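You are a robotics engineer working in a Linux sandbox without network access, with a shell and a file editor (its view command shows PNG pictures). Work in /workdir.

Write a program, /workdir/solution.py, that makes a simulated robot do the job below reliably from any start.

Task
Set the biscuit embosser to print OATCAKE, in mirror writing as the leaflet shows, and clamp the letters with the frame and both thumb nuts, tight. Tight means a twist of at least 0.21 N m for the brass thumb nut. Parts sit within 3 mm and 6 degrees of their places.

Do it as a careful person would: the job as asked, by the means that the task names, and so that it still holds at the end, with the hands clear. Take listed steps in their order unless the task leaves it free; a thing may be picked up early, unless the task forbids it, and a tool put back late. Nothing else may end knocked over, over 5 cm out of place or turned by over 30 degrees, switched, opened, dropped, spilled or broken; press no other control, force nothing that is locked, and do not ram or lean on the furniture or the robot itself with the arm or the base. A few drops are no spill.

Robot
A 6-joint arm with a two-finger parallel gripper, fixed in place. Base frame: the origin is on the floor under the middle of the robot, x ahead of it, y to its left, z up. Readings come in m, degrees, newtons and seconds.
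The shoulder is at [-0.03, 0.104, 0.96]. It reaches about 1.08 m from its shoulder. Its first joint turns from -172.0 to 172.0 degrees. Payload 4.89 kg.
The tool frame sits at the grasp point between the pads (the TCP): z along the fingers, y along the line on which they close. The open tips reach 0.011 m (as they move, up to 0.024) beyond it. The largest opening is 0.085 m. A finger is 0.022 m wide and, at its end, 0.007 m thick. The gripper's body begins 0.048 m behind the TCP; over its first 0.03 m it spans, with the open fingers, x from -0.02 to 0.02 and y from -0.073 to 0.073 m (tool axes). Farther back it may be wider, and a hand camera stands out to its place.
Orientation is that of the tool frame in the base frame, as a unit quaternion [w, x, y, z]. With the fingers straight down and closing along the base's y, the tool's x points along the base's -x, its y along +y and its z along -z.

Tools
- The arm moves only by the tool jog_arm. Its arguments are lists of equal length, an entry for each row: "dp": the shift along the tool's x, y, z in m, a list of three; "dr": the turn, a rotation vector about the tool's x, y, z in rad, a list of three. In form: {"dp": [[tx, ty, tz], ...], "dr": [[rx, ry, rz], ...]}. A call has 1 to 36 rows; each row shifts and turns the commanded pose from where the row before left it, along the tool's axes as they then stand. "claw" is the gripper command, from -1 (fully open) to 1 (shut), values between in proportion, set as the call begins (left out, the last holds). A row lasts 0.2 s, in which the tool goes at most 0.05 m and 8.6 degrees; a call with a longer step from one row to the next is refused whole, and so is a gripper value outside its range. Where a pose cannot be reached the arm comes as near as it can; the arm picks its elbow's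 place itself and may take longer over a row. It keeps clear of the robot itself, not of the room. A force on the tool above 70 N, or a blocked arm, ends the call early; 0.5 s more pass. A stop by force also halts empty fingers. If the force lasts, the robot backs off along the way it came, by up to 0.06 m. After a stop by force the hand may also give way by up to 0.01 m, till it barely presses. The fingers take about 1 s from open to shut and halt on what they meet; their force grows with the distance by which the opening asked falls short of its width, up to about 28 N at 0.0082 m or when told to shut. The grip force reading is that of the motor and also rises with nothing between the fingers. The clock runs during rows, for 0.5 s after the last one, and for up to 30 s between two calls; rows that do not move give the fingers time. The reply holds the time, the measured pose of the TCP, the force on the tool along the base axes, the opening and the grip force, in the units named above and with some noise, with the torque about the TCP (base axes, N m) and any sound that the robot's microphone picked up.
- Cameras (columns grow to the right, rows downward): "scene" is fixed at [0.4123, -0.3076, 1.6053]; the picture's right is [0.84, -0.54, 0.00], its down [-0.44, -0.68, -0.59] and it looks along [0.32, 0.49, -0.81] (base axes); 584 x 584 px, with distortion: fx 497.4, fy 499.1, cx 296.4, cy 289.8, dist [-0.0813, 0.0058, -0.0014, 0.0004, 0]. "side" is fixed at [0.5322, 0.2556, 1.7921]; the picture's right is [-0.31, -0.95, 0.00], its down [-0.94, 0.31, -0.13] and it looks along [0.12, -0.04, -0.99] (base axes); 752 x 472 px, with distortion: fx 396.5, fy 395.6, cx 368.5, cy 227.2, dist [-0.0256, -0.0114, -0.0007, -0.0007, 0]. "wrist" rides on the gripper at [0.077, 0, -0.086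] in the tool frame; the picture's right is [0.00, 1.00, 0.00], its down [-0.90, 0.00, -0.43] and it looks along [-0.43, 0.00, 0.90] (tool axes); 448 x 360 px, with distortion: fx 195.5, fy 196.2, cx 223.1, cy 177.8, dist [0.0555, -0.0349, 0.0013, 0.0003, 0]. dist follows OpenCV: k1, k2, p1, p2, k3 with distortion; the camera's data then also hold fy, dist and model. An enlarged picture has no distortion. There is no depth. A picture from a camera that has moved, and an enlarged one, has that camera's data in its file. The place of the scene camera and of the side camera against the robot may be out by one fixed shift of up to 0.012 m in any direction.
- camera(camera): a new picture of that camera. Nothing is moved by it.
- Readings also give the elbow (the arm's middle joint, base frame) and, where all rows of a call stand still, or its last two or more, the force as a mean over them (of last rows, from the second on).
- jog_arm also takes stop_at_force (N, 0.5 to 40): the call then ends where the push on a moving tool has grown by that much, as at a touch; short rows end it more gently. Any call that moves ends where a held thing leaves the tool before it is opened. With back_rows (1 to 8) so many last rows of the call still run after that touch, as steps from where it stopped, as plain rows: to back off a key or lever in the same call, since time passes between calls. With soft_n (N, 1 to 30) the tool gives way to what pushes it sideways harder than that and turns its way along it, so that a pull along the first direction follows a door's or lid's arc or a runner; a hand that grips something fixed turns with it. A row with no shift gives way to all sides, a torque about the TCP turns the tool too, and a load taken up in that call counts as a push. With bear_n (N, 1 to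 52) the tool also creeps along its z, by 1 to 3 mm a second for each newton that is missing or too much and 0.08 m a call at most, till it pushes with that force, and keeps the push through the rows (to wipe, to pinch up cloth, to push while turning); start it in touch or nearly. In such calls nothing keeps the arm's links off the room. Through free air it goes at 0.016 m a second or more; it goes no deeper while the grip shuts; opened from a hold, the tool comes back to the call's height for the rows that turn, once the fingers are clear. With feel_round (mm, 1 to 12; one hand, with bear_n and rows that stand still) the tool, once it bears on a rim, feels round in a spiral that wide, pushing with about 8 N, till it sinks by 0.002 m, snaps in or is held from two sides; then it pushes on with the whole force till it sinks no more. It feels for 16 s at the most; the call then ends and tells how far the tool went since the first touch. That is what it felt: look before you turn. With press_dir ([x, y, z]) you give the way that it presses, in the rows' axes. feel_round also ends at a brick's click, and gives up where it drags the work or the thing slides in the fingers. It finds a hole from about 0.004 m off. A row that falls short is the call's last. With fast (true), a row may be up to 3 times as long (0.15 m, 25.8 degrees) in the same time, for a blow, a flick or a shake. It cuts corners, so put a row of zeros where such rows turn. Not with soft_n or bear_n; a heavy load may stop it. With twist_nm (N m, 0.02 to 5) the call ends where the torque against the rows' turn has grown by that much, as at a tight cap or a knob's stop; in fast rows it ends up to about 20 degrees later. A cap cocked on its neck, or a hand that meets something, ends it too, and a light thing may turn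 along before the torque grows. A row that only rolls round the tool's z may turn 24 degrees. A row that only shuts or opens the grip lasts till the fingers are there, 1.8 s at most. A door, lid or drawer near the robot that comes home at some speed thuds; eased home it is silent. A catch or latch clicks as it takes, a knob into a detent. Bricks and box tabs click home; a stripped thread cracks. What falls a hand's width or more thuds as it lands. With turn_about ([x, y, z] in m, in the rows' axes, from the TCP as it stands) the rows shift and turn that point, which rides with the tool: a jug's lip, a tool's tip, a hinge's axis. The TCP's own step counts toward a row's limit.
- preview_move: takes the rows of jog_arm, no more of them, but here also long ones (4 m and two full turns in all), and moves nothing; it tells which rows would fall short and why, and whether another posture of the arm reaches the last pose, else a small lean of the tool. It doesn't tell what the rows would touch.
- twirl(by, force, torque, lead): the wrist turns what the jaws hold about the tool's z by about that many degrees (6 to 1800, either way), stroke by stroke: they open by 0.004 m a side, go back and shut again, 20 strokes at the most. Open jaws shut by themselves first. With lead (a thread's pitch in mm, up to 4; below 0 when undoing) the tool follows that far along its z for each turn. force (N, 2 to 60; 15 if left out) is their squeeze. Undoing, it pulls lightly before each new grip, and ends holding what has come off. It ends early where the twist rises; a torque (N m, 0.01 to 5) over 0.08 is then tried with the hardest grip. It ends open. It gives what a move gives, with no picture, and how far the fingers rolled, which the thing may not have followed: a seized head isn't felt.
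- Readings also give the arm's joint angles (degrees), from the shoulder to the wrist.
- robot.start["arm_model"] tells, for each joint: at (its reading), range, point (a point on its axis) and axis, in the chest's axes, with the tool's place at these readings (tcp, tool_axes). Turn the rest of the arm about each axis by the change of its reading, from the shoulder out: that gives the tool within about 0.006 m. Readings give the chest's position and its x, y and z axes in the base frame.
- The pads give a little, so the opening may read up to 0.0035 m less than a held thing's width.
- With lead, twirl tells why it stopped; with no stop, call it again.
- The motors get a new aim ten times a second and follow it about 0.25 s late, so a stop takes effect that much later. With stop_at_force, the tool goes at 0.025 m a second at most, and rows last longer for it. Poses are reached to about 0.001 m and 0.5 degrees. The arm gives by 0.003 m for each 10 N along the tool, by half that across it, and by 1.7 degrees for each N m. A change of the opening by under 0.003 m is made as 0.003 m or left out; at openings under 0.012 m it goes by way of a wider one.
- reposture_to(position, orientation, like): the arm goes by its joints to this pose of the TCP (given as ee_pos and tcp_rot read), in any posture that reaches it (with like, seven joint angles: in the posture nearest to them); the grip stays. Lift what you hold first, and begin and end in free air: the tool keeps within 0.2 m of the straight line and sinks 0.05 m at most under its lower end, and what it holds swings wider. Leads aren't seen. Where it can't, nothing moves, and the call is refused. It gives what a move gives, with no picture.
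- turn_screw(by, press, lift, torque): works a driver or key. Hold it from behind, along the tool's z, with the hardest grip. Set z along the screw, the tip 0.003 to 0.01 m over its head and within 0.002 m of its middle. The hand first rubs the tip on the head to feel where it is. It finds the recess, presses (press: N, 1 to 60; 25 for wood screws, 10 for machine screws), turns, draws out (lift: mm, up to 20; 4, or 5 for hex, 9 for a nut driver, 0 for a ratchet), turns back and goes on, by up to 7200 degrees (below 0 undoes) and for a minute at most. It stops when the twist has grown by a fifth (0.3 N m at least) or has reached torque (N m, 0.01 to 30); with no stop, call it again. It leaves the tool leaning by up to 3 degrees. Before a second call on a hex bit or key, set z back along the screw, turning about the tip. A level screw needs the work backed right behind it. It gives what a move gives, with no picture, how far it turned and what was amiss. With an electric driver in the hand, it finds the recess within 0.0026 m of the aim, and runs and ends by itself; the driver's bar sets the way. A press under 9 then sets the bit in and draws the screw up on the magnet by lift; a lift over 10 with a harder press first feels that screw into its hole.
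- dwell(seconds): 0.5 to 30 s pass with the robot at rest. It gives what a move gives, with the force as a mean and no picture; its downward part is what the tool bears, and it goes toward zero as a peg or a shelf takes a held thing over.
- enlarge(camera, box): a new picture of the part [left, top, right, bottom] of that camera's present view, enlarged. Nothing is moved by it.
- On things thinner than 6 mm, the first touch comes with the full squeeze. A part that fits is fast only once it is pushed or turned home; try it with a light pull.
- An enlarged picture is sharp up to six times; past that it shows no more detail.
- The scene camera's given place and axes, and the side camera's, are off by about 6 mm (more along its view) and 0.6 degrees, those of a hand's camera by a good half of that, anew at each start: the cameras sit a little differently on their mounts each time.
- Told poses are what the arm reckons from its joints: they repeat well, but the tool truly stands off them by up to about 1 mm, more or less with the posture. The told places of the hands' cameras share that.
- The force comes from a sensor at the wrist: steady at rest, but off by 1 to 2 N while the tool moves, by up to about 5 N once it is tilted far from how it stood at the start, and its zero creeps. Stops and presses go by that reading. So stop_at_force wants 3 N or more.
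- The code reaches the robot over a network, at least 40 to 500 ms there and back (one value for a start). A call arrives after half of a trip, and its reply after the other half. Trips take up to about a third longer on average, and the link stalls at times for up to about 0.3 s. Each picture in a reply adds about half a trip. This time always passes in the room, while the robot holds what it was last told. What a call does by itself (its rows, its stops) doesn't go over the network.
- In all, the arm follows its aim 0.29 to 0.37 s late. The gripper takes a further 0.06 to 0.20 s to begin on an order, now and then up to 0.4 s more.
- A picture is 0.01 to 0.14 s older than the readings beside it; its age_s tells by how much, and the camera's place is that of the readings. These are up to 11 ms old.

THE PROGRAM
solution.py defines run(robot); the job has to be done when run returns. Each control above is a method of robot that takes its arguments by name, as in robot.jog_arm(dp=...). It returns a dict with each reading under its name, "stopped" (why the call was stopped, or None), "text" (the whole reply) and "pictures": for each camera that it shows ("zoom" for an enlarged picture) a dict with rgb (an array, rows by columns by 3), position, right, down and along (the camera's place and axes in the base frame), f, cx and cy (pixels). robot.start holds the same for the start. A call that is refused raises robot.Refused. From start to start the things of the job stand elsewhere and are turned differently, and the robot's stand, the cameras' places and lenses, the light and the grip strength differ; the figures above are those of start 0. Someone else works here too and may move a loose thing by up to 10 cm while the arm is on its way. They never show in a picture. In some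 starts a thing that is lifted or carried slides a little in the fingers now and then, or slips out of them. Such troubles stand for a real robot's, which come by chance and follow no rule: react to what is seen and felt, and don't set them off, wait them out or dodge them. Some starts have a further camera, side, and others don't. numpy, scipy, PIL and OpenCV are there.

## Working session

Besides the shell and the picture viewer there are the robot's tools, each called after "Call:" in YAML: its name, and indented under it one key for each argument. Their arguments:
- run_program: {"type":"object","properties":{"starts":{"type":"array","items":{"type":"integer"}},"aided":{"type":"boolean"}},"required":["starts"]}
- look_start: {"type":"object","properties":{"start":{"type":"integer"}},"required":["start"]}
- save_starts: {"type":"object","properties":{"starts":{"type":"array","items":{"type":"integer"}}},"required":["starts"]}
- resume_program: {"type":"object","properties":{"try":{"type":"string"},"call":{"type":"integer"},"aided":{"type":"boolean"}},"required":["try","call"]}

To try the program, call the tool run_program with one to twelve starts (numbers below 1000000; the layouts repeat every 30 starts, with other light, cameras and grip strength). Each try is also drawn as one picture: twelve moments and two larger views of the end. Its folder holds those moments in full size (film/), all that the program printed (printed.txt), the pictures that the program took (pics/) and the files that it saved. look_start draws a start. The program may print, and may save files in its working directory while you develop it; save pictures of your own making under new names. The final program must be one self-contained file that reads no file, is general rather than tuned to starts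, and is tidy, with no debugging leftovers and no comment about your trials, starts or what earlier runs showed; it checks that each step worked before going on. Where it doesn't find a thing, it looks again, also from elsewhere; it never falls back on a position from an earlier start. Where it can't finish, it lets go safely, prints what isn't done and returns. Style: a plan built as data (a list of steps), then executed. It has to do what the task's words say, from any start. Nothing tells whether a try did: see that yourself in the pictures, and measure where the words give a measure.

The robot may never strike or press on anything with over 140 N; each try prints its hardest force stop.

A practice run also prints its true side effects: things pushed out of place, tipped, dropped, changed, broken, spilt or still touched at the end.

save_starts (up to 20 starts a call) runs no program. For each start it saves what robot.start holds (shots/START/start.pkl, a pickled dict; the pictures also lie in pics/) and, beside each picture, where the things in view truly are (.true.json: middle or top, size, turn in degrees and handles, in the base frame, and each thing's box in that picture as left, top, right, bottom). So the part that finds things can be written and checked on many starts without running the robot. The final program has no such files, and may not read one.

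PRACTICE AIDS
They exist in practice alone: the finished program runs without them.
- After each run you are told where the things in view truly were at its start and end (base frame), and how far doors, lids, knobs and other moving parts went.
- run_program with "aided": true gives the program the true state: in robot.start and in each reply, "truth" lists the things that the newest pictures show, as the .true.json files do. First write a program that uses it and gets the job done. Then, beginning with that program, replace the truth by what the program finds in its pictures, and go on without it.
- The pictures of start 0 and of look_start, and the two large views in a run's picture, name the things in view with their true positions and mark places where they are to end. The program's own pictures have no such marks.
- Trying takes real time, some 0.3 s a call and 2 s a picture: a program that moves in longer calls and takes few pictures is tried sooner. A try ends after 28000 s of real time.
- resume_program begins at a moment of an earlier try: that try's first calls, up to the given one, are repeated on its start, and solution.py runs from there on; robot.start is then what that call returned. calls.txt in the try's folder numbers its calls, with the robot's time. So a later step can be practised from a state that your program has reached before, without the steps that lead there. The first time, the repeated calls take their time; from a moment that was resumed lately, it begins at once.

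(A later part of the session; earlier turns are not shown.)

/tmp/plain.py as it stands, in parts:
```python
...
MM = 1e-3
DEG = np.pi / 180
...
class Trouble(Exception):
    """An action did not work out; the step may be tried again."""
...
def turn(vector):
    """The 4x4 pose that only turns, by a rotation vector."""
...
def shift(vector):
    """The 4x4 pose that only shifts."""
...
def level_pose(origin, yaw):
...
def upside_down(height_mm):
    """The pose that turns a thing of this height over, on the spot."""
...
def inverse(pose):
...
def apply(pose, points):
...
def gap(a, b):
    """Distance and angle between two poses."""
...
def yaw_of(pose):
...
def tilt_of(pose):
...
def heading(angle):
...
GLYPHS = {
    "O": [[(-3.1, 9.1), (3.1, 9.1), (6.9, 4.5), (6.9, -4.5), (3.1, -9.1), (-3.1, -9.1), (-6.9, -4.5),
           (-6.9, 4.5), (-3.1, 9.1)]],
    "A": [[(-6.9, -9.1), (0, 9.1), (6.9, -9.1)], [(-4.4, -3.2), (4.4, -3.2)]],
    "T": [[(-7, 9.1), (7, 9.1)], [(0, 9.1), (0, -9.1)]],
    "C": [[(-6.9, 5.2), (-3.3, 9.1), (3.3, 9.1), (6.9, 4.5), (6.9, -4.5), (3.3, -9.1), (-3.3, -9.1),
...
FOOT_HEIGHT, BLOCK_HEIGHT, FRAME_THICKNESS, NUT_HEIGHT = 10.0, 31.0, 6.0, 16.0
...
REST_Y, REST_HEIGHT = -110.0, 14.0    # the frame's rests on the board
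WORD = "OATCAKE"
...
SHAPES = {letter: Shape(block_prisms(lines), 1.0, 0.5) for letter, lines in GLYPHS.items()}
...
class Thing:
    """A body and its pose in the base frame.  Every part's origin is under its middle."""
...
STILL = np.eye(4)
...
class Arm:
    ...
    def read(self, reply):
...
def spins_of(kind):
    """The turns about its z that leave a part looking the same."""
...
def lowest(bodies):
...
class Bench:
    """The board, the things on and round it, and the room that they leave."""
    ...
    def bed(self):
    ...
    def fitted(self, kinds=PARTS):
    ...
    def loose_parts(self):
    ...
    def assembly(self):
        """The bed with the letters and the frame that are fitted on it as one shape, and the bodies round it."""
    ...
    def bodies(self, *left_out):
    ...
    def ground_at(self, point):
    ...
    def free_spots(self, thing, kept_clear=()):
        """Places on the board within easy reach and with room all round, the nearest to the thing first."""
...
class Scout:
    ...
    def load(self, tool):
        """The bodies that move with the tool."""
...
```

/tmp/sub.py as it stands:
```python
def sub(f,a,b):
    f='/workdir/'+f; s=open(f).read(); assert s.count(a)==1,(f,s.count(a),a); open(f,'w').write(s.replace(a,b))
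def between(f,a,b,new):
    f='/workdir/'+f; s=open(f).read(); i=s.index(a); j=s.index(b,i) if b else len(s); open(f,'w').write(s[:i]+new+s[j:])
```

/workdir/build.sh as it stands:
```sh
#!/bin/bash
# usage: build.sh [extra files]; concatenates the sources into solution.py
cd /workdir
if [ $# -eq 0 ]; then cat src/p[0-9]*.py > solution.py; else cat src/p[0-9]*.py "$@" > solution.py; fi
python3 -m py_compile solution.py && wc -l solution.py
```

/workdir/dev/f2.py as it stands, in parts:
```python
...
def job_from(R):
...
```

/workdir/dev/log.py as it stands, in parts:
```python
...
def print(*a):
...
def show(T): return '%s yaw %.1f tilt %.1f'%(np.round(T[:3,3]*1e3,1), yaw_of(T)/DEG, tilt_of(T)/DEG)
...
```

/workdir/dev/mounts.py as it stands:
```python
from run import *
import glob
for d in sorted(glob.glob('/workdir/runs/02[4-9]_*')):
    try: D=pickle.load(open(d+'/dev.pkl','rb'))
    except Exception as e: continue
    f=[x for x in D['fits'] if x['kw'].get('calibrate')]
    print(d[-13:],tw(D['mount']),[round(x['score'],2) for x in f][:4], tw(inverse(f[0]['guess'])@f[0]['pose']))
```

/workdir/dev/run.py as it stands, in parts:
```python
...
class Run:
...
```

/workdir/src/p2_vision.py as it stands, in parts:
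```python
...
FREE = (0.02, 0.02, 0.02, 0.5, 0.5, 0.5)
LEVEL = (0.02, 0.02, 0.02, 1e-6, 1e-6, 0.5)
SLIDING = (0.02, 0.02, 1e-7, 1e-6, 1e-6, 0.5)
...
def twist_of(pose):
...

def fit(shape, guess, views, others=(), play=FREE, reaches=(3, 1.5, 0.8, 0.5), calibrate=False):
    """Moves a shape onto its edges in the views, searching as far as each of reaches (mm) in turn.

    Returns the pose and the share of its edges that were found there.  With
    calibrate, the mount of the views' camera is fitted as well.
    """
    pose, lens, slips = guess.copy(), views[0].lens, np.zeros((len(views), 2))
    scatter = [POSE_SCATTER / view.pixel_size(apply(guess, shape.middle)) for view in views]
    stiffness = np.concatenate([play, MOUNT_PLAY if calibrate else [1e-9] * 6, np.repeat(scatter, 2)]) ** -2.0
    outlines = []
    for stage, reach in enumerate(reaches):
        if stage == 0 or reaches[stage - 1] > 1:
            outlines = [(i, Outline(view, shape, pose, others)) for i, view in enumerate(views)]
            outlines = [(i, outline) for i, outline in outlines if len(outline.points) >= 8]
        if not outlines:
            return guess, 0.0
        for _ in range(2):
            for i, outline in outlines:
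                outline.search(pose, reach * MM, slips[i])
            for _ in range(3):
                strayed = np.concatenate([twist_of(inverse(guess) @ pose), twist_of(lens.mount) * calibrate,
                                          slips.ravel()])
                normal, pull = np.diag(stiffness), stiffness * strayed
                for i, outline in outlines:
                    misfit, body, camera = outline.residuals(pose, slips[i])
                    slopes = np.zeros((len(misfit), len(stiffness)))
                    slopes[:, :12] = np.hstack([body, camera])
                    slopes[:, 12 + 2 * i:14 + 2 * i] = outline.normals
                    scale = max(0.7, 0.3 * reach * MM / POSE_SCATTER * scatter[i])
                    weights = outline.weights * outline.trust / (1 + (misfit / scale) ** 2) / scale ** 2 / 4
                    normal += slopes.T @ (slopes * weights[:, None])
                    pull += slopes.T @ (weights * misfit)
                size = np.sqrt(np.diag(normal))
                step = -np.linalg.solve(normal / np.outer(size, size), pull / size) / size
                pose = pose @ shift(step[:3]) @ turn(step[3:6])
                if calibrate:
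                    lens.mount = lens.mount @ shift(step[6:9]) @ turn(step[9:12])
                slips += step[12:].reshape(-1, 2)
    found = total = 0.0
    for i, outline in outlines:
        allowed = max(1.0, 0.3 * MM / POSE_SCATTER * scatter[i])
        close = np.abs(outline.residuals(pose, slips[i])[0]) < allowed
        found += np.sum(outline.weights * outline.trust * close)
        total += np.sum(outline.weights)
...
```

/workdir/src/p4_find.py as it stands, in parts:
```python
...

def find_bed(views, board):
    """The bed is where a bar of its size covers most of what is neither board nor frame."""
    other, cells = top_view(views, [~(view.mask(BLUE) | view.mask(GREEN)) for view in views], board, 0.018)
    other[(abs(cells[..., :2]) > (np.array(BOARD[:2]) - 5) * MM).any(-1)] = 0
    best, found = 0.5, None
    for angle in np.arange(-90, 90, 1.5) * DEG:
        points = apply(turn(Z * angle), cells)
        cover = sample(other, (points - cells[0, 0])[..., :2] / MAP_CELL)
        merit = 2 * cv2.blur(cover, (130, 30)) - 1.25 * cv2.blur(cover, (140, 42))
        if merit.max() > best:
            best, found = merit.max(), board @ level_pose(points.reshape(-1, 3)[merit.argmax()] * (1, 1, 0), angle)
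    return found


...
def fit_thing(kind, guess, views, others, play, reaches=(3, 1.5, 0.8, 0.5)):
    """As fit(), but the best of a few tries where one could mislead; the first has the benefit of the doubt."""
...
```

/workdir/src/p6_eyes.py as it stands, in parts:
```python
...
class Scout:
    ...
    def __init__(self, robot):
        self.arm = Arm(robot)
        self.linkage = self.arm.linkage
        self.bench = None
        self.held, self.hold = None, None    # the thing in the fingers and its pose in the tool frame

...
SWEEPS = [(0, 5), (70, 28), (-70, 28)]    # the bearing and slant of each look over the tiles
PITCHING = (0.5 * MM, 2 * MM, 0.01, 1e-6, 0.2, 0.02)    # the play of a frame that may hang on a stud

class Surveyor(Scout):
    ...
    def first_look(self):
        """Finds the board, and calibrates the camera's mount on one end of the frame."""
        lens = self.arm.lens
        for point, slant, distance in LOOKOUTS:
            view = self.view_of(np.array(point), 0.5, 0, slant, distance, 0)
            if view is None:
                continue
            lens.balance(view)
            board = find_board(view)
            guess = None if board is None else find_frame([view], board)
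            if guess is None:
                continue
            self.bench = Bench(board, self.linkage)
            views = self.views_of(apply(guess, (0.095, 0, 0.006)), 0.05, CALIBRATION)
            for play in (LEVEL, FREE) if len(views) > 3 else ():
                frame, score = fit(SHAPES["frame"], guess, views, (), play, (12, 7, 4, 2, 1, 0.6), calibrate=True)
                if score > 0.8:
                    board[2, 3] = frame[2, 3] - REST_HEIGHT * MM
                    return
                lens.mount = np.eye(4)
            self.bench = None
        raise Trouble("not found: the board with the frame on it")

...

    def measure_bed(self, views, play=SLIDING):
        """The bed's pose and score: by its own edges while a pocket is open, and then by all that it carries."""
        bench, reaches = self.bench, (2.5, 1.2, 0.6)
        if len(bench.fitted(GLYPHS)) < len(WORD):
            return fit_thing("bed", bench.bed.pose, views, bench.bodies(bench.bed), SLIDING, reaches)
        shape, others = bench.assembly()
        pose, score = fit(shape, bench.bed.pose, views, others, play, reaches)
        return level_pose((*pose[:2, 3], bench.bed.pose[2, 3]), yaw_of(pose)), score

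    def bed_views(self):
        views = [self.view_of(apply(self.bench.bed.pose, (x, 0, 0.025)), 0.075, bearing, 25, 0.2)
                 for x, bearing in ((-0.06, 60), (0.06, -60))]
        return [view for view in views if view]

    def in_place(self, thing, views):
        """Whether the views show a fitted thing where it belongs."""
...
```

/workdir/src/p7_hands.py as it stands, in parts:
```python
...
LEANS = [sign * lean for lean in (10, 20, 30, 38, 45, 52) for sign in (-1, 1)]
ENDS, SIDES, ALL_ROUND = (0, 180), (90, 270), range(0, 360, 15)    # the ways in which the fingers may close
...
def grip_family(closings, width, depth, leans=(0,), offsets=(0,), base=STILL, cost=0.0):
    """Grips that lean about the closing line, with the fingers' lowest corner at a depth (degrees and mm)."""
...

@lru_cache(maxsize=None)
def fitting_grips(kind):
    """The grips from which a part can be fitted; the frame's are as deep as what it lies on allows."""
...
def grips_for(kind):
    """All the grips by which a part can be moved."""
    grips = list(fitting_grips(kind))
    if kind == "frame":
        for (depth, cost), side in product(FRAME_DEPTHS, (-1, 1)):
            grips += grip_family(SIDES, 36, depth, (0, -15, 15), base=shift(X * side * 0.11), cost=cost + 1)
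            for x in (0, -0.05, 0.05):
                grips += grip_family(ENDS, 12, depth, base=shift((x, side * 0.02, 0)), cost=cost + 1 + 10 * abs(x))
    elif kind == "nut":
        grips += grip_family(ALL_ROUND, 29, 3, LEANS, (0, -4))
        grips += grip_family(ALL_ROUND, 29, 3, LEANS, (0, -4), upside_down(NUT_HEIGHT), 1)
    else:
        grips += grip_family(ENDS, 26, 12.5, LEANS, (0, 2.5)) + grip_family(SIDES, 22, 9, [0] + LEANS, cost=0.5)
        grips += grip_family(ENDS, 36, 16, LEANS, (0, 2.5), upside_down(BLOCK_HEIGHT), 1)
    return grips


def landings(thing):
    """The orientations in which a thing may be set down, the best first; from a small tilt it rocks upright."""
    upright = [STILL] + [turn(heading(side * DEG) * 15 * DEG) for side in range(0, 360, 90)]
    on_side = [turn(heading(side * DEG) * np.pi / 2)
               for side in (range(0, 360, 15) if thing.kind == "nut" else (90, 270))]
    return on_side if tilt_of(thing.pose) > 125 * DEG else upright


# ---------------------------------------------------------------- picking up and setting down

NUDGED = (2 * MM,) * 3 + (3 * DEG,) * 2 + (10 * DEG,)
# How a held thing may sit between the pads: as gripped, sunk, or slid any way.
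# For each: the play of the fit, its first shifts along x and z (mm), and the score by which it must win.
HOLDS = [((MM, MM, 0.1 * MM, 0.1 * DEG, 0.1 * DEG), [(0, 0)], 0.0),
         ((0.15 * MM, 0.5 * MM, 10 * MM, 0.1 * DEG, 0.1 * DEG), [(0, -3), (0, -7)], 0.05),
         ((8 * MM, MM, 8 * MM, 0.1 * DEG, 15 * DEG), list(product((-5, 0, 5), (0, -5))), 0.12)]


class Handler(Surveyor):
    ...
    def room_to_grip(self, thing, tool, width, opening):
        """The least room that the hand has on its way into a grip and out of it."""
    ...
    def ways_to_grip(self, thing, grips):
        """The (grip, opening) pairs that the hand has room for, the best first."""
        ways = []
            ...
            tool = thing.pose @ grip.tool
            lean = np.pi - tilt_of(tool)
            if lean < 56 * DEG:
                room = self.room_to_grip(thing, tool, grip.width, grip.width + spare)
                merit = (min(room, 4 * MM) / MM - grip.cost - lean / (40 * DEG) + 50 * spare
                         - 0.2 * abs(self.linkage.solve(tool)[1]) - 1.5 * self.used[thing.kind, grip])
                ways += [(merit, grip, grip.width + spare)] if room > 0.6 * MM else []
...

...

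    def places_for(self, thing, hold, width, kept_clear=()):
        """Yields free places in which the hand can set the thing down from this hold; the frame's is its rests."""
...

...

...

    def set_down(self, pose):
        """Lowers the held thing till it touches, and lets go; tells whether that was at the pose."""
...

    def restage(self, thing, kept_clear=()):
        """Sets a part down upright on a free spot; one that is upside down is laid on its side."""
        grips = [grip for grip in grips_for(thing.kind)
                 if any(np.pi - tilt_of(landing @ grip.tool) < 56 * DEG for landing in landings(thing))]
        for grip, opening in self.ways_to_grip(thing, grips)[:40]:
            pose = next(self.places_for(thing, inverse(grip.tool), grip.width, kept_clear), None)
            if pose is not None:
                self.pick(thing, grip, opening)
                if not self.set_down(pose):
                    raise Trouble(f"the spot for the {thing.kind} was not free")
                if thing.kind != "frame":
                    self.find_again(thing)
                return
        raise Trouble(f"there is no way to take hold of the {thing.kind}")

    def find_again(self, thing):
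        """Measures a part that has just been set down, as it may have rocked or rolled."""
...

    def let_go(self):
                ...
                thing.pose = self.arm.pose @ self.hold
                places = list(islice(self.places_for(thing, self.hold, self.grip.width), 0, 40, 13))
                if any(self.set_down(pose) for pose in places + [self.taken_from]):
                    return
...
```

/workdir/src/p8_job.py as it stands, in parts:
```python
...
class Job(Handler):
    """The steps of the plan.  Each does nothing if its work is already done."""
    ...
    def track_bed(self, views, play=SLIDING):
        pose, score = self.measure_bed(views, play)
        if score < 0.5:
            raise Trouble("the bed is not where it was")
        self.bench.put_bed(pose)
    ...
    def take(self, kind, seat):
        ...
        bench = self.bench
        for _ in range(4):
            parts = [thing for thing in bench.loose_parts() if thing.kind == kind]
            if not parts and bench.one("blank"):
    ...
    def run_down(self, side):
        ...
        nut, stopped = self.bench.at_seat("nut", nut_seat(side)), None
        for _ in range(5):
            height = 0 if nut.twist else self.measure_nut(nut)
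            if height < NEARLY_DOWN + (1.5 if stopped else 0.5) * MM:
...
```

```bash
cd /workdir && cat > /tmp/e1.py <<'E'
exec(open('/tmp/sub.py').read())
between('src/p6_eyes.py','    def measure_bed(self','    def bed_views',
'''    def measure_bed(self, views, play=SLIDING):
        """The bed's pose and score by all that it carries; while a pocket is open, its own edges tell more closely."""
        bench, letters, reaches = self.bench, self.bench.fitted(GLYPHS), (2.5, 1.2, 0.6)
        if not letters:
            return fit_thing("bed", bench.bed.pose, views, bench.bodies(bench.bed), SLIDING, reaches)
        shape, others = bench.assembly()
        pose, score = fit(shape, bench.bed.pose, views, others, play, reaches)
        pose = level_pose((*pose[:2, 3], bench.bed.pose[2, 3]), yaw_of(pose))
        if len(letters) < len(WORD):
            others += [(letter.shape, pose @ letter.seat) for letter in letters]
            pose = max((fit(bench.bed.shape, pose @ shift(Y * by * MM), views, others, SIDEWAYS, reaches[1:])
                        for by in (0, -1, 1)), key=lambda result: result[1])[0]
        return pose, score

''')
sub('src/p6_eyes.py','''PITCHING = (0.5 * MM''','''SIDEWAYS = (0.3 * MM, *SLIDING[1:])    # the play of a bed whose letters have told its place lengthwise
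PITCHING = (0.5 * MM''')
between('src/p6_eyes.py','''            for play in (LEVEL, FREE) if len(views) > 3 else ():''','''            self.bench = None
        raise''','''            frame = calibrate(lens, guess, views) if len(views) > 3 else None
            if frame is not None:
                board[2, 3] = frame[2, 3] - REST_HEIGHT * MM
                return
''')
sub('src/p4_find.py','''def find_bed(views, board):''','''def calibrate(lens, guess, views):
    """Fits the camera's mount and the frame together, from several first guesses; gives the frame's pose."""
    for play in (LEVEL, FREE):
        results = []
        for way in (0 * X, X, -X, Y, -Y, Z, -Z):
            lens.mount = shift(7 * MM * way)
            pose, score = fit(SHAPES["frame"], guess, views, (), play, (20, 12, 12, 7, 7, 4, 2, 1, 0.6), calibrate=True)
            results.append((score, pose, lens.mount))
        score, pose, lens.mount = max(results, key=lambda result: result[0])
        if score > 0.8:
            return pose
    lens.mount = np.eye(4)
    return None


def find_bed(views, board):''')
sub('src/p2_vision.py','calibrate=False):','with_mount=False):')
sub('src/p2_vision.py','''Returns the pose and the share of its edges that were found there.  With
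    calibrate, the mount of the views' camera is fitted as well.''','''Returns the pose and the share of its edges that were found there.  The
    mount of the views' camera may be fitted as well.''')
sub('src/p2_vision.py','MOUNT_PLAY if calibrate','MOUNT_PLAY if with_mount')
sub('src/p2_vision.py','twist_of(lens.mount) * calibrate','twist_of(lens.mount) * with_mount')
sub('src/p2_vision.py','if calibrate:','if with_mount:')
sub('src/p4_find.py','''            pose, score = fit(SHAPES["frame"], guess, views, (), play, (20, 12, 12, 7, 7, 4, 2, 1, 0.6), calibrate=True)
''','''            pose, score = fit(SHAPES["frame"], guess, views, (), play, reaches, with_mount=True)
''')
sub('src/p4_find.py','''    for play in (LEVEL, FREE):
        results''','''    reaches = (20, 12, 12, 7, 7, 4, 2, 1, 0.6)
    for play in (LEVEL, FREE):
        results''')
sub('src/p8_job.py','''        if score < 0.5:
            raise Trouble("the bed is not''','''        if score < 0.43:
            raise Trouble("the bed is not''')

between('src/p7_hands.py','def landings(thing):','# ---------------------------------------------------------------- picking','''def landings(thing):
    """The orientations that right a thing, the best first; from a small tilt it rocks upright by itself."""
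    upright = [STILL] + [turn(heading(side * DEG) * 15 * DEG) for side in range(0, 360, 90)]
    on_side = [turn(heading(side * DEG) * np.pi / 2)
               for side in (range(0, 360, 15) if thing.kind == "nut" else (90, 270))]
    return on_side if tilt_of(thing.pose) > 125 * DEG else upright


def is_steep(tool):
    """Whether the fingers point down steeply enough to work over the board."""
    return tilt_of(tool) > 124 * DEG


def grips_to_land(thing, orientations):
    return [grip for grip in grips_for(thing.kind) if any(is_steep(pose @ grip.tool) for pose in orientations)]


''')
sub('src/p7_hands.py','''            lean = np.pi - tilt_of(tool)
            if lean < 56 * DEG:
                room = self.room_to_grip(thing, tool, grip.width, grip.width + spare)
                merit = (min(room, 4 * MM) / MM - grip.cost - lean / (40 * DEG) + 50 * spare
''','''            if is_steep(tool):
                room = self.room_to_grip(thing, tool, grip.width, grip.width + spare)
                merit = (min(room, 4 * MM) / MM - grip.cost - (np.pi - tilt_of(tool)) / (40 * DEG) + 50 * spare
''')
between('src/p7_hands.py','    def places_for(self','    def set_down','''    def places_for(self, thing, hold, width, orientations, kept_clear=()):
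        """Yields free places in which the hand can set the thing down from this hold; the frame's is its rests."""
        bench, now = self.bench, thing.pose @ inverse(hold)

        def nearest_first(poses):
            return sorted(poses, key=lambda pose: gap(pose @ inverse(hold), now)[1])

        if thing.kind == "frame":
            poses = nearest_first(bench.frame_place @ spin for spin in spins_of("frame"))
        else:
            poses = (shift(spot - Z * lowest([(thing.shape, pose)])) @ pose for landing in orientations
                     if is_steep(landing @ inverse(hold))
                     for spot, pose in product(bench.free_spots(thing, kept_clear)[:60:4], nearest_first(
                         turn(Z * yaw * DEG) @ landing for yaw in range(0, 360, 30))))
        for pose in poses:
            if (self.room_to_grip(thing, pose @ inverse(hold), width, width + 0.014) > 1.5 * MM
                    and (tilt_of(pose) < 20 * DEG or self.can_be_righted(Thing(thing.kind, pose)))):
                yield pose

    def can_be_righted(self, thing):
        return bool(self.ways_to_grip(thing, grips_to_land(thing, landings(thing))))

''')
between('src/p7_hands.py','    def restage(self','    def find_again','''    def restage(self, thing, kept_clear=()):
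        """Sets a part down on a free spot: righted, or else as it lies but where the hand can right it."""
        for orientations in (landings(thing), [shift(-thing.pose[:3, 3]) @ thing.pose]):
            for grip, opening in self.ways_to_grip(thing, grips_to_land(thing, orientations))[:40]:
                pose = next(self.places_for(thing, inverse(grip.tool), grip.width, orientations, kept_clear), None)
                if pose is not None:
                    self.pick(thing, grip, opening)
                    if not self.set_down(pose):
                        raise Trouble(f"the spot for the {thing.kind} was not free")
                    if thing.kind != "frame":
                        self.find_again(thing)
                    return
        raise Trouble(f"there is no way to take hold of the {thing.kind}")

''')
sub('src/p7_hands.py','''                places = list(islice(self.places_for(thing, self.hold, self.grip.width), 0, 40, 13))
''','''                places = list(islice(self.places_for(thing, self.hold, self.grip.width, landings(thing)), 0, 40, 13))
''')
sub('src/p8_job.py','''        for _ in range(4):
            parts =''','''        for _ in range(5):
            parts =''')
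E
python3 /tmp/e1.py && cat dev/resume.py; cd dev && cat > n90.py <<'E'
from f2 import *
R=Run('028_start90'); J=job_from(R); b=J.bench
nut=[t for t in b.loose_parts() if t.kind=='nut'][0]
class Done(Exception): pass
def pick(thing,grip,opening):
    tool=thing.pose@grip.tool; print('   pick lean %.0f'%(180-tilt_of(tool)/DEG),'w',grip.width,'cost',grip.cost,end=' ')
def set_down(pose): print('->',show(pose),np.round(pose[:3,2],2)); J.cur.pose=pose if tilt_of(pose)>20*DEG else level_pose((*pose[:2,3],b.level),yaw_of(pose)); return True
J.pick=pick; J.set_down=set_down; J.find_again=lambda t:None
def trial(thing):
    J.cur=thing
    for i in range(5):
        if J.ways_to_grip(thing,fitting_grips(thing.kind)): print('   ok after',i); return
        t=time.time()
        try: J.restage(thing)
        except Trouble as e: print('   FAIL',e,'%.1f s'%(time.time()-t)); return
        print('      %.1f s'%(time.time()-t))
trial(nut)
rng=np.random.default_rng(1)
b.things.remove(nut)
for k in range(30):
    kind=['nut','A','nut'][k%3]
    rot=turn(Z*rng.uniform(0,6.28))@(turn(Y*np.pi/2) if k%2 else turn(X*np.pi))
    while 1:
        p=apply(b.board.pose,(rng.uniform(-.4,.4),rng.uniform(-.22,.14),0)); p[2]=b.ground_at(p)
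        T=Thing(kind,shift(p-Z*lowest([(SHAPES[kind],rot)]))@rot)
        if b.room((T.shape,shift(Z*.002)@T.pose))>1.5*MM: break
    print(kind,show(T.pose),np.round(T.pose[:3,2],2),'dist %.2f'%np.linalg.norm((p-J.linkage.shoulder)[:2])); b.things.append(T); trial(T); b.things.remove(T)
E
timeout 550 python3 n90.py
```

```text
# ======== RESUME TAIL
_run2=run
def run(robot):
    if 'wrist' not in robot.start.get('pictures',{}):
        robot.start['pictures']=robot.camera(camera='wrist')['pictures']
    if 'arm_model' not in robot.start:
        builtins.print('no arm model'); robot.start['arm_model']=pickle.load(open('/workdir/shots/5/start.pkl','rb'))['arm_model']
    _run2(robot)
   pick lean 45 w 0.029 cost 3.25 -> [717.1  500.78 764.76] yaw -156.19 tilt 90.08 [ 0.4  -0.91 -0.  ]
      1.2 s
   pick lean 52 w 0.029 cost 1.9 -> [717.1  500.78 749.81] yaw -150.00 tilt 0.00 [0. 0. 1.]
      0.4 s
   ok after 2
nut [ 670.05 -159.66  765.81] yaw -175.84 tilt 180.00 [-0.  0. -1.] dist 0.63
   pick lean 38 w 0.029 cost 2.9 -> [ 698.15 -159.25  764.87] yaw -108.43 tilt 90.00 [ 1. -0.  0.]
      2.6 s
   pick lean 45 w 0.029 cost 2.25 -> [ 698.15 -159.25  749.81] yaw 180.00 tilt 0.00 [0. 0. 1.]
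      0.2 s
   ok after 2
A [769.73 351.4  760.79] yaw -18.66 tilt 90.00 [ 0.95 -0.32  0.  ] dist 0.79
   pick lean 52 w 0.036000000000000004 cost 2.9 -> [777.22 420.88 760.79] yaw -48.66 tilt 90.00 [ 0.66 -0.75  0.  ]
      1.0 s
   pick lean 38 w 0.026000000000000002 cost 2.6 -> [777.29 380.88 749.79] yaw 30.00 tilt 0.00 [0. 0. 1.]
      0.2 s
   ok after 2
nut [815.31 273.58 765.81] yaw -62.18 tilt 180.00 [-0. -0. -1.] dist 0.80
   pick lean 38 w 0.029 cost 2.9 -> [777.51 240.88 764.36] yaw 15.00 tilt 90.00 [ 0.26 -0.97  0.  ]
      3.5 s
   pick lean 38 w 0.029 cost 2.6 -> [777.51 240.88 749.81] yaw 0.00 tilt 0.00 [0. 0. 1.]
      0.9 s
   ok after 2
nut [901.19 337.29 764.87] yaw 9.92 tilt 90.00 [0.99 0.17 0.  ] dist 0.91
   FAIL there is no way to take hold of the nut 0.3 s
A [690.7  278.25 780.79] yaw 109.09 tilt 180.00 [ 0.  0. -1.] dist 0.69
   pick lean 38 w 0.036000000000000004 cost 2.9 -> [717.54 220.78 760.79] yaw -15.00 tilt 90.00 [ 0.5  -0.87  0.  ]
      0.7 s
   pick lean 52 w 0.026000000000000002 cost 1.9 -> [717.58 200.78 749.79] yaw 30.00 tilt 0.00 [0. 0. 1.]
      0.4 s
   ok after 2
nut [7.1884e+02 4.9000e-01 7.6487e+02] yaw 94.38 tilt 90.00 [-0.08  1.    0.  ] dist 0.66
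   pick lean 52 w 0.029 cost 1.9 -> [717.9    0.78 749.81] yaw 90.00 tilt 0.00 [0. 0. 1.]
      0.5 s
   ok after 1
nut [ 964.39 -183.41  765.81] yaw 174.58 tilt 180.00 [ 0.  0. -1.] dist 0.92
   pick lean 38 w 0.029 cost 2.9 -> [ 878.15 -158.96  764.36] yaw -15.00 tilt 90.00 [-0.26 -0.97  0.  ]
      1.1 s
   pick lean 52 w 0.029 cost 1.9 -> [ 878.15 -158.96  749.81] yaw 60.00 tilt 0.00 [0. 0. 1.]
      0.2 s
   ok after 2
A [717.31 167.8  760.79] yaw -99.21 tilt 90.00 [-0.16 -0.99  0.  ] dist 0.68
   pick lean 52 w 0.026000000000000002 cost 1.9 -> [697.61 180.75 749.79] yaw -90.00 tilt 0.00 [0. 0. 1.]
      0.2 s
   ok after 1
nut [ 803.96 -175.02  765.81] yaw 57.81 tilt 180.00 [ 0. -0. -1.] dist 0.76
   pick lean 38 w 0.029 cost 2.9 -> [ 798.15 -159.09  764.36] yaw 15.00 tilt 90.00 [-0.26  0.97  0.  ]
      2.1 s
   pick lean 52 w 0.029 cost 1.9 -> [ 798.15 -159.09  749.81] yaw 30.00 tilt 0.00 [0. 0. 1.]
      0.3 s
   ok after 2
nut [947.95 110.75 764.87] yaw 41.69 tilt 90.00 [0.75 0.67 0.  ] dist 0.89
   pick lean 38 w 0.029 cost 3.6 -> [897.86  21.07 764.87] yaw 101.69 tilt 90.00 [-0.2   0.98  0.  ]
      1.6 s
   pick lean 40 w 0.029 cost 2.6 -> [897.86  21.07 749.81] yaw 60.00 tilt 0.00 [0. 0. 1.]
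      0.5 s
   ok after 2
A [782.97 178.02 780.79] yaw 14.25 tilt 180.00 [ 0. -0. -1.] dist 0.74
   pick lean 38 w 0.036000000000000004 cost 2.9 -> [717.58 200.78 760.79] yaw -165.00 tilt 90.00 [-0.87  0.5   0.  ]
      1.2 s
   pick lean 52 w 0.026000000000000002 cost 1.9 -> [697.58 200.75 749.79] yaw 60.00 tilt 0.00 [0. 0. 1.]
      0.2 s
   ok after 2
nut [924.7   88.05 764.87] yaw 22.43 tilt 90.00 [0.92 0.38 0.  ] dist 0.87
   pick lean 40 w 0.029 cost 3.6 -> [897.96 -38.93 764.87] yaw 82.43 tilt 90.00 [0.13 0.99 0.  ]
      1.8 s
   pick lean 52 w 0.029 cost 1.9 -> [897.96 -38.93 749.81] yaw 90.00 tilt 0.00 [0. 0. 1.]
      0.6 s
   ok after 2
nut [919.63 393.03 765.81] yaw -146.65 tilt 180.00 [-0.  0. -1.] dist 0.95
   pick lean 38 w 0.029 cost 2.9 -> [797.26 400.91 764.36] yaw 45.00 tilt 90.00 [ 0.71 -0.71  0.  ]
      2.3 s
   pick lean 40 w 0.029 cost 2.6 -> [797.26 400.91 749.81] yaw 120.00 tilt 0.00 [0. 0. 1.]
      0.3 s
   ok after 2
A [646.54 447.61 750.79] yaw -176.67 tilt 90.00 [-1.   -0.06  0.  ] dist 0.74
   pick lean 45 w 0.026000000000000002 cost 2.25 -> [697.19 440.75 749.79] yaw 150.00 tilt 0.00 [0. 0. 1.]
      0.1 s
   ok after 1
nut [933.59 -87.9  765.81] yaw -52.27 tilt 180.00 [-0. -0. -1.] dist 0.88
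   pick lean 38 w 0.029 cost 2.9 -> [878.02 -78.96 764.36] yaw -15.00 tilt 90.00 [-0.26 -0.97  0.  ]
      1.9 s
   pick lean 52 w 0.029 cost 1.9 -> [878.02 -78.96 749.81] yaw -60.00 tilt 0.00 [0. 0. 1.]
      0.2 s
   ok after 2
nut [619.84 381.39 754.87] yaw 169.80 tilt 90.00 [-0.98  0.18  0.  ] dist 0.68
   pick lean 52 w 0.029 cost 1.9 -> [697.29 380.75 749.81] yaw 150.00 tilt 0.00 [0. 0. 1.]
      0.2 s
   ok after 1
A [918.66  25.18 780.79] yaw -127.66 tilt 180.00 [-0.  0. -1.] dist 0.86
   pick lean 38 w 0.036000000000000004 cost 2.9 -> [858.06 -98.99 760.79] yaw 161.57 tilt 90.00 [-0. -1.  0.]
      0.5 s
   pick lean 52 w 0.026000000000000002 cost 1.9 -> [ 858.09 -118.99  749.79] yaw 90.00 tilt 0.00 [0. 0. 1.]
      0.1 s
   ok after 2
nut [847.37 428.82 764.87] yaw 101.42 tilt 90.00 [-0.2   0.98  0.  ] dist 0.90
   pick lean 38 w 0.029 cost 3.6 -> [797.26 400.91 764.87] yaw 101.42 tilt 90.00 [-0.2   0.98  0.  ]
      0.6 s
   pick lean 40 w 0.029 cost 2.6 -> [797.26 400.91 749.81] yaw 90.00 tilt 0.00 [0. 0. 1.]
      0.1 s
   ok after 2
nut [ 672.36 -170.23  765.81] yaw -70.33 tilt 180.00 [-0. -0. -1.] dist 0.64
   pick lean 38 w 0.029 cost 2.9 -> [ 698.15 -159.25  764.36] yaw -75.00 tilt 90.00 [ 0.97  0.26 -0.  ]
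      2.2 s
   pick lean 52 w 0.029 cost 1.9 -> [ 698.15 -159.25  749.81] yaw -120.00 tilt 0.00 [0. 0. 1.]
      0.2 s
   ok after 2
A [ 770.26 -114.91  760.79] yaw 173.51 tilt 90.00 [-0.99  0.11  0.  ] dist 0.72
   pick lean 52 w 0.026000000000000002 cost 1.9 -> [ 758.09 -119.15  749.79] yaw 120.00 tilt 0.00 [0. 0. 1.]
      0.1 s
   ok after 1
nut [859.41 581.42 765.81] yaw -147.89 tilt 180.00 [-0.  0. -1.] dist 0.99
   pick lean 38 w 0.029 cost 2.9 -> [757.13 480.85 764.87] yaw -168.43 tilt 90.00 [ 0.5  -0.87  0.  ]
      1.7 s
   pick lean 52 w 0.029 cost 1.9 -> [757.13 480.85 749.81] yaw 120.00 tilt 0.00 [0. 0. 1.]
      0.4 s
   ok after 2
nut [936.78 -60.33 764.87] yaw -29.30 tilt 90.00 [ 0.87 -0.49  0.  ] dist 0.88
   pick lean 38 w 0.029 cost 3.6 -> [897.99 -58.93 764.87] yaw 60.70 tilt 90.00 [0.49 0.87 0.  ]
      0.7 s
   pick lean 40 w 0.029 cost 2.6 -> [897.99 -58.93 749.81] yaw 90.00 tilt 0.00 [0. 0. 1.]
      0.2 s
   ok after 2
A [893.92 404.62 780.79] yaw -122.39 tilt 180.00 [-0.  0. -1.] dist 0.93
   pick lean 38 w 0.036000000000000004 cost 2.9 -> [797.26 400.91 760.79] yaw -168.43 tilt 90.00 [ 0.5  -0.87  0.  ]
      0.5 s
   pick lean 45 w 0.026000000000000002 cost 2.25 -> [797.29 380.91 749.79] yaw -150.00 tilt 0.00 [0. 0. 1.]
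      0.2 s
   ok after 2
nut [640.58 -64.36 754.87] yaw 76.16 tilt 90.00 [0.24 0.97 0.  ] dist 0.58
   pick lean 40 w 0.029 cost 2.6 -> [697.99 -59.25 749.81] yaw 90.00 tilt 0.00 [0. 0. 1.]
      0.2 s
   ok after 1
nut [752.2  469.23 765.81] yaw -62.98 tilt 180.00 [-0. -0. -1.] dist 0.84
   pick lean 38 w 0.029 cost 2.9 -> [757.16 460.85 764.87] yaw -150.00 tilt 90.00 [-0.5   0.87  0.  ]
      1.7 s
   pick lean 52 w 0.029 cost 1.9 -> [757.16 460.85 749.81] yaw -150.00 tilt 0.00 [0. 0. 1.]
      0.2 s
   ok after 2
A [682.11  47.66 760.79] yaw 113.97 tilt 90.00 [-0.41  0.91  0.  ] dist 0.62
   pick lean 52 w 0.026000000000000002 cost 1.9 -> [697.83  40.75 749.79] yaw 120.00 tilt 0.00 [0. 0. 1.]
      0.1 s
   ok after 1
nut [853.26  20.76 765.81] yaw 142.58 tilt 180.00 [ 0.  0. -1.] dist 0.79
   pick lean 38 w 0.029 cost 2.9 -> [897.96 -38.93 764.87] yaw 180.00 tilt 90.00 [0. 1. 0.]
      2.6 s
   pick lean 45 w 0.029 cost 2.25 -> [897.96 -38.93 749.81] yaw -150.00 tilt 0.00 [0. 0. 1.]
      0.5 s
   ok after 2
nut [845.61 -92.87 764.87] yaw 155.16 tilt 90.00 [-0.91  0.42  0.  ] dist 0.79
   pick lean 52 w 0.029 cost 1.9 -> [838.06 -99.02 749.81] yaw 90.00 tilt 0.00 [0. 0. 1.]
      0.2 s
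   ok after 1
A [813.09 327.5  780.79] yaw -68.45 tilt 180.00 [-0. -0. -1.] dist 0.82
   pick lean 45 w 0.036000000000000004 cost 3.25 -> [797.26 400.91 760.79] yaw -15.00 tilt 90.00 [ 0.5  -0.87  0.  ]
      0.6 s
   pick lean 45 w 0.026000000000000002 cost 2.25 -> [797.29 380.91 749.79] yaw 30.00 tilt 0.00 [0. 0. 1.]
      0.2 s
   ok after 2
nut [643.61 395.17 754.87] yaw 70.63 tilt 90.00 [0.33 0.94 0.  ] dist 0.70
   pick lean 40 w 0.029 cost 2.6 -> [697.26 400.75 749.81] yaw 60.00 tilt 0.00 [0. 0. 1.]
      0.1 s
   ok after 1
```

```bash
cd /workdir && cat > /tmp/e2.py <<'E'
exec(open('/tmp/sub.py').read())
sub('src/p7_hands.py','''        grips += grip_family(ALL_ROUND, 29, 3, LEANS, (0, -4), upside_down(NUT_HEIGHT), 1)
''','''        grips += grip_family(ALL_ROUND, 29, 3, LEANS, (0, -4), upside_down(NUT_HEIGHT), 1)
        grips += side_grips(ALL_ROUND, 29, 10.5)
''')
sub('src/p7_hands.py','''upside_down(BLOCK_HEIGHT), 1)
    return grips
''','''upside_down(BLOCK_HEIGHT), 1)
        grips += side_grips(ENDS, 36, 8) + side_grips(SIDES, 22, 14)
    return grips
''')
sub('src/p7_hands.py','''@lru_cache(maxsize=None)
def fitting_grips''','''def side_grips(sides, width, height):
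    """Grips that come at a thing from its sides (degrees), at a height (mm) over its foot."""
    bases = [turn(Z * side * DEG) @ shift(Z * height * MM) @ turn(Y * np.pi / 2) for side in sides]
    return [grip for base in bases for grip in grip_family(ENDS, width, -6, (0, -20, 20), base=base, cost=1)]


@lru_cache(maxsize=None)
def fitting_grips''')
E
python3 /tmp/e2.py; cd dev; timeout 550 python3 n90.py | awk '/^(nut|A)/{printf "\n%s :", substr($0,1,60); next} /pick/{printf " [%s %s]", $3, substr($5,1,5); next} /ok|FAIL/{printf "%s", $0}'
cat > resume90.py <<'E'


# ======== RESUME TAIL
_run2=run
_init2=Job.__init__
def init2(self,robot):
    _init2(self,robot)
    D=STATE
    self.arm.lens.mount=np.array(D['mount']); self.arm.lens.gains=np.float32(D['gains'])
    self.bench=Bench(np.array(D['board']),self.linkage)
    self.bench.things=[Thing(k,np.array(p),None if s is None else np.array(s)) for k,p,s in D['things']]
Job.__init__=init2
def run(robot):
    if 'wrist' not in robot.start.get('pictures',{}):
        robot.start['pictures']=robot.camera(camera='wrist')['pictures']
    _run2(robot)
E
python3 - <<'E'
import pickle
D=pickle.load(open('/workdir/runs/028_start90/dev.pkl','rb'))
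S=dict(mount=D['mount'].tolist(),gains=D['gains'].tolist(),board=D['board'].tolist(),things=[(k,p.tolist(),None if s is None else s.tolist()) for k,p,s in D['things']])
open('resume90.py','a').write('STATE=%r\n'%S)
E
cd ..; sed -i "s/x\['kw'\].get('calibrate')/x['kw'].get('with_mount')/" dev/mounts.py; ./build.sh dev/log.py dev/resume90.py; grep -n "^ *41[4-8]\b" runs/028_start90/calls.txt | cut -c1-150
```

```text
 [8 0.029] [21 0.029]   ok after 2
nut [ 670.05 -159.66  765.81] yaw -175.84 tilt 180.00 [-0.   : [38 0.029] [20 0.029]   ok after 2
A [769.73 351.4  760.79] yaw -18.66 tilt 90.00 [ 0.95 -0.32  : [0 0.036] [52 0.026]   ok after 2
nut [815.31 273.58 765.81] yaw -62.18 tilt 180.00 [-0. -0. - : [38 0.029] [38 0.029]   ok after 2
nut [901.19 337.29 764.87] yaw 9.92 tilt 90.00 [0.99 0.17 0. : [15 0.029] [0 0.029] [20 0.029]   ok after 3
A [690.7  278.25 780.79] yaw 109.09 tilt 180.00 [ 0.  0. -1. : [38 0.036] [52 0.026]   ok after 2
nut [7.1884e+02 4.9000e-01 7.6487e+02] yaw 94.38 tilt 90.00  : [20 0.029]   ok after 1
nut [ 964.39 -183.41  765.81] yaw 174.58 tilt 180.00 [ 0.  0 : [38 0.029] [52 0.029]   ok after 2
A [717.31 167.8  760.79] yaw -99.21 tilt 90.00 [-0.16 -0.99  : [52 0.026]   ok after 1
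nut [ 803.96 -175.02  765.81] yaw 57.81 tilt 180.00 [ 0. -0. : [38 0.029] [25 0.029]   ok after 2
nut [947.95 110.75 764.87] yaw 41.69 tilt 90.00 [0.75 0.67 0 : [0 0.029] [20 0.029]   ok after 2
A [782.97 178.02 780.79] yaw 14.25 tilt 180.00 [ 0. -0. -1.] : [38 0.036] [0 0.036] [52 0.026]   ok after 3
nut [924.7   88.05 764.87] yaw 22.43 tilt 90.00 [0.92 0.38 0 : [0 0.029] [20 0.029]   ok after 2
nut [919.63 393.03 765.81] yaw -146.65 tilt 180.00 [-0.  0.  : [38 0.029] [40 0.029]   ok after 2
A [646.54 447.61 750.79] yaw -176.67 tilt 90.00 [-1.   -0.06 : [45 0.026]   ok after 1
nut [933.59 -87.9  765.81] yaw -52.27 tilt 180.00 [-0. -0. - : [38 0.029] [52 0.029]   ok after 2
nut [619.84 381.39 754.87] yaw 169.80 tilt 90.00 [-0.98  0.1 : [20 0.029]   ok after 1
A [918.66  25.18 780.79] yaw -127.66 tilt 180.00 [-0.  0. -1 : [38 0.036] [45 0.026]   ok after 2
nut [847.37 428.82 764.87] yaw 101.42 tilt 90.00 [-0.2   0.9 : [0 0.029] [20 0.029]   ok after 2
nut [ 672.36 -170.23  765.81] yaw -70.33 tilt 180.00 [-0. -0 : [38 0.029] [52 0.029]   ok after 2
A [ 770.26 -114.91  760.79] yaw 173.51 tilt 90.00 [-0.99  0. : [52 0.026]   ok after 1
nut [859.41 581.42 765.81] yaw -147.89 tilt 180.00 [-0.  0.  : [38 0.029] [20 0.029]   ok after 2
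nut [936.78 -60.33 764.87] yaw -29.30 tilt 90.00 [ 0.87 -0.4 : [0 0.029] [0 0.029] [20 0.029]   ok after 3
A [893.92 404.62 780.79] yaw -122.39 tilt 180.00 [-0.  0. -1 : [38 0.036] [45 0.026]   ok after 2
nut [640.58 -64.36 754.87] yaw 76.16 tilt 90.00 [0.24 0.97 0 : [40 0.029]   ok after 1
nut [752.2  469.23 765.81] yaw -62.98 tilt 180.00 [-0. -0. - : [38 0.029] [20 0.029]   ok after 2
A [682.11  47.66 760.79] yaw 113.97 tilt 90.00 [-0.41  0.91  : [52 0.026]   ok after 1
nut [853.26  20.76 765.81] yaw 142.58 tilt 180.00 [ 0.  0. - : [38 0.029] [45 0.029]   ok after 2
nut [845.61 -92.87 764.87] yaw 155.16 tilt 90.00 [-0.91  0.4 : [20 0.029]   ok after 1
A [813.09 327.5  780.79] yaw -68.45 tilt 180.00 [-0. -0. -1. : [45 0.036] [38 0.026]   ok after 2
nut [643.61 395.17 754.87] yaw 70.63 tilt 90.00 [0.33 0.94 0 : [40 0.029]   ok after 12081 solution.py
414:414 821.1 s jog_arm
415:415 822.9 s jog_arm
416:416 823.5 s jog_arm
417:417 828.8 s jog_arm
418:418 829.1 s enlarge
```

```bash
cd /workdir && sed -i 's/grip_family(ENDS, width, -6, (0, -20, 20), base=base/grip_family(ENDS, width, -6, (0, -15, 15), base=base/' src/p7_hands.py && cd dev; timeout 550 python3 n90.py | awk '/^(nut|A)/{printf "\n%s :", substr($0,1,60); next} /pick/{printf " [%s %s]", $3, substr($5,1,5); next} /ok|FAIL/{printf "%s", $0}'; cd ..; ./build.sh dev/log.py dev/resume90.py
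```

```text
 [8 0.029] [52 0.029]   ok after 2
nut [ 670.05 -159.66  765.81] yaw -175.84 tilt 180.00 [-0.   : [38 0.029] [45 0.029]   ok after 2
A [769.73 351.4  760.79] yaw -18.66 tilt 90.00 [ 0.95 -0.32  : [0 0.036] [52 0.026]   ok after 2
nut [815.31 273.58 765.81] yaw -62.18 tilt 180.00 [-0. -0. - : [38 0.029] [38 0.029]   ok after 2
nut [901.19 337.29 764.87] yaw 9.92 tilt 90.00 [0.99 0.17 0. : [15 0.029] [38 0.029]   ok after 2
A [690.7  278.25 780.79] yaw 109.09 tilt 180.00 [ 0.  0. -1. : [38 0.036] [52 0.026]   ok after 2
nut [7.1884e+02 4.9000e-01 7.6487e+02] yaw 94.38 tilt 90.00  : [52 0.029]   ok after 1
nut [ 964.39 -183.41  765.81] yaw 174.58 tilt 180.00 [ 0.  0 : [38 0.029] [52 0.029]   ok after 2
A [717.31 167.8  760.79] yaw -99.21 tilt 90.00 [-0.16 -0.99  : [52 0.026]   ok after 1
nut [ 803.96 -175.02  765.81] yaw 57.81 tilt 180.00 [ 0. -0. : [38 0.029] [52 0.029]   ok after 2
nut [947.95 110.75 764.87] yaw 41.69 tilt 90.00 [0.75 0.67 0 : [0 0.029] [40 0.029]   ok after 2
A [782.97 178.02 780.79] yaw 14.25 tilt 180.00 [ 0. -0. -1.] : [38 0.036] [52 0.026]   ok after 2
nut [924.7   88.05 764.87] yaw 22.43 tilt 90.00 [0.92 0.38 0 : [0 0.029] [40 0.029]   ok after 2
nut [919.63 393.03 765.81] yaw -146.65 tilt 180.00 [-0.  0.  : [38 0.029] [40 0.029]   ok after 2
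A [646.54 447.61 750.79] yaw -176.67 tilt 90.00 [-1.   -0.06 : [45 0.026]   ok after 1
nut [933.59 -87.9  765.81] yaw -52.27 tilt 180.00 [-0. -0. - : [38 0.029] [52 0.029]   ok after 2
nut [619.84 381.39 754.87] yaw 169.80 tilt 90.00 [-0.98  0.1 : [52 0.029]   ok after 1
A [918.66  25.18 780.79] yaw -127.66 tilt 180.00 [-0.  0. -1 : [38 0.036] [52 0.026]   ok after 2
nut [847.37 428.82 764.87] yaw 101.42 tilt 90.00 [-0.2   0.9 : [0 0.029] [40 0.029]   ok after 2
nut [ 672.36 -170.23  765.81] yaw -70.33 tilt 180.00 [-0. -0 : [38 0.029] [52 0.029]   ok after 2
A [ 770.26 -114.91  760.79] yaw 173.51 tilt 90.00 [-0.99  0. : [52 0.026]   ok after 1
nut [859.41 581.42 765.81] yaw -147.89 tilt 180.00 [-0.  0.  : [38 0.029] [52 0.029]   ok after 2
nut [936.78 -60.33 764.87] yaw -29.30 tilt 90.00 [ 0.87 -0.4 : [0 0.029] [52 0.029]   ok after 2
A [893.92 404.62 780.79] yaw -122.39 tilt 180.00 [-0.  0. -1 : [38 0.036] [45 0.026]   ok after 2
nut [640.58 -64.36 754.87] yaw 76.16 tilt 90.00 [0.24 0.97 0 : [40 0.029]   ok after 1
nut [752.2  469.23 765.81] yaw -62.98 tilt 180.00 [-0. -0. - : [38 0.029] [52 0.029]   ok after 2
A [682.11  47.66 760.79] yaw 113.97 tilt 90.00 [-0.41  0.91  : [52 0.026]   ok after 1
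nut [853.26  20.76 765.81] yaw 142.58 tilt 180.00 [ 0.  0. - : [38 0.029] [45 0.029]   ok after 2
nut [845.61 -92.87 764.87] yaw 155.16 tilt 90.00 [-0.91  0.4 : [52 0.029]   ok after 1
A [813.09 327.5  780.79] yaw -68.45 tilt 180.00 [-0. -0. -1. : [45 0.036] [45 0.026]   ok after 2
nut [643.61 395.17 754.87] yaw 70.63 tilt 90.00 [0.33 0.94 0 : [40 0.029]   ok after 12081 solution.py
```

Call:
resume_program:
  try: "028_start90"
  call: 416

```text
start 90: the program ran to its end; ended at 1610 s after 406 calls; force stops 0; side effects: none; picture: runs/029_start90/film.png
truly, at the start (base frame, m): embosser bed middle [0.865, 0.2, 0.774], turned -90.0 degrees; letter o block middle [0.934, 0.275, 0.766], turned -87.0 degrees; letter a block middle [0.908, -0.115, 0.766], turned -168.0 degrees; letter t block middle [0.97, 0.429, 0.765], turned 74.0 degrees; letter c block middle [0.955, 0.107, 0.766], turned 10.0 degrees; letter a block middle [0.694, -0.051, 0.766], turned 43.0 degrees; letter k block middle [0.674, 0.41, 0.765], turned -98.0 degrees; letter e block middle [0.798, 0.117, 0.766], turned -86.0 degrees; clamp frame middle [0.725, 0.2, 0.767], turned -90.0 degrees; brass thumb nut middle [0.655, 0.493, 0.75], turned 157.0 degrees; brass thumb nut middle [0.655, -0.115, 0.75], turned 18.0 degrees; letter l block middle [0.815, 0.0, 0.766], turned -81.0 degrees; blue prep board middle [0.835, 0.2, 0.752], turned -90.0 degrees
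truly, at the end (base frame, m): embosser bed middle [0.86, 0.199, 0.774], turned -89.0 degrees; letter o block middle [0.861, 0.121, 0.777], turned -89.0 degrees; letter a block middle [0.86, 0.225, 0.777], turned -89.0 degrees; letter t block middle [0.861, 0.173, 0.777], turned -89.0 degrees; letter c block middle [0.861, 0.199, 0.777], turned -89.0 degrees; letter a block middle [0.861, 0.147, 0.777], turned -89.0 degrees; letter k block middle [0.86, 0.25, 0.777], turned -90.0 degrees; letter e block middle [0.859, 0.277, 0.777], turned -90.0 degrees; clamp frame middle [0.86, 0.199, 0.775], turned -90.0 degrees; brass thumb nut middle [0.859, 0.311, 0.786], turned -174.0 degrees; brass thumb nut middle [0.862, 0.087, 0.786], turned 39.0 degrees; letter l block middle [0.815, 0.0, 0.766], turned -81.0 degrees; blue prep board middle [0.835, 0.2, 0.752], turned -90.0 degrees; embosser leaflet middle [1.108, 0.2, 0.873], turned -90.0 degrees
truly, parts that move: counter bell button slides from 0 (shut) to 4 (open) mm: -0 at the start, -0 to -0 on the way, -0 at the end; next customer button slides from 0 (shut) to 4 (open) mm: -0 at the start, -0 to -0 on the way, -0 at the end
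OATCAKE is set and clamped; the nuts took 0.37 and 0.35 N m
```

```bash
cd /workdir && sed -n '/put_nut -1/,/run_down -1/p' runs/029_start90/log.txt | cut -c1-200; ./build.sh dev/log.py
```

```text
#31 t892 v16 put_nut -1
#31 t892 v16 restage nut
#31 t892 v16 pick nut grip(c1.0 w29) 0.045
       fit9 nut v [16] [-0.84  0.08 -0.08  0.47 -0.51 -0.87] 0.97
#38 t910 v17 set_down
     #41 {'dp': 10, 'stop_at_force': 4} p [687.3 526.4 783.2] F [-0.6, -0.2, 0.3] T [0.09, -0.09, 0.03] w 0.0285 stopped in row 9: the force on the tool changed by as much as was aske
#43 t922 v17 inspect 4 nut
       identify nut [697.5 521.7 764.7] yaw 53.1 tilt 90.0 0.94 v [17, 18, 19, 20]
#51 t940 v21 restage nut
#51 t940 v21 pick nut grip(c1.9 w29) 0.045
       fit10 nut v [21] [ 0.31  1.26  0.35  0.57 -0.35 -0.27] 0.94
#58 t958 v22 set_down
     #61 {'dp': 10, 'stop_at_force': 4} p [704.3 508.4 779.8] F [0.3, 0.1, 0.4] T [0.02, 0.07, 0.04] w 0.0285 stopped in row 8: the force on the tool changed by as much as was aske
       fit11 nut v [22] [-1.52  1.45  0.    0.   -0.    1.33] 0.87
#65 t977 v23 pick nut grip(c0.0 w29) 0.045
       fit12 nut v [23] [ 0.3   0.13  0.    0.   -0.   -0.38] 0.97
#74 t992 v25   hold change [-0.73  0.34  1.03  0.02 -0.01 -0.  ] total [-0.82  0.18  0.21  0.02 -0.01 -0.  ] v 24 [0.76, 0.83, 0.2, 0.43, 0.84, 0.84, 0.54, 0.23, 0.19]
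       fit13 assembly v [25, 26] [ 0.2   1.42  0.    0.    0.   -0.4 ] 0.70
       fit14 stud v [25] [-0.24 -0.46  0.   -0.    0.   -0.  ] 0.77
#81 t1003 v27 lower 0.004 0
     #82 {'dp': 11, 'stop_at_force': 6} p [864.1 313.2 813.9] F [-0.9, -0.5, 1.2] T [0.09, -0.07, -0.1] w 0.0285 stopped in row 11: the force on the tool changed by as much as was ask
#82 t1007 v27   lowered [-0.05 -0.15 -1.33 -0.24 -0.1  -0.1 ]
#84 t1010 v27 run_down -1
2064 solution.py
```

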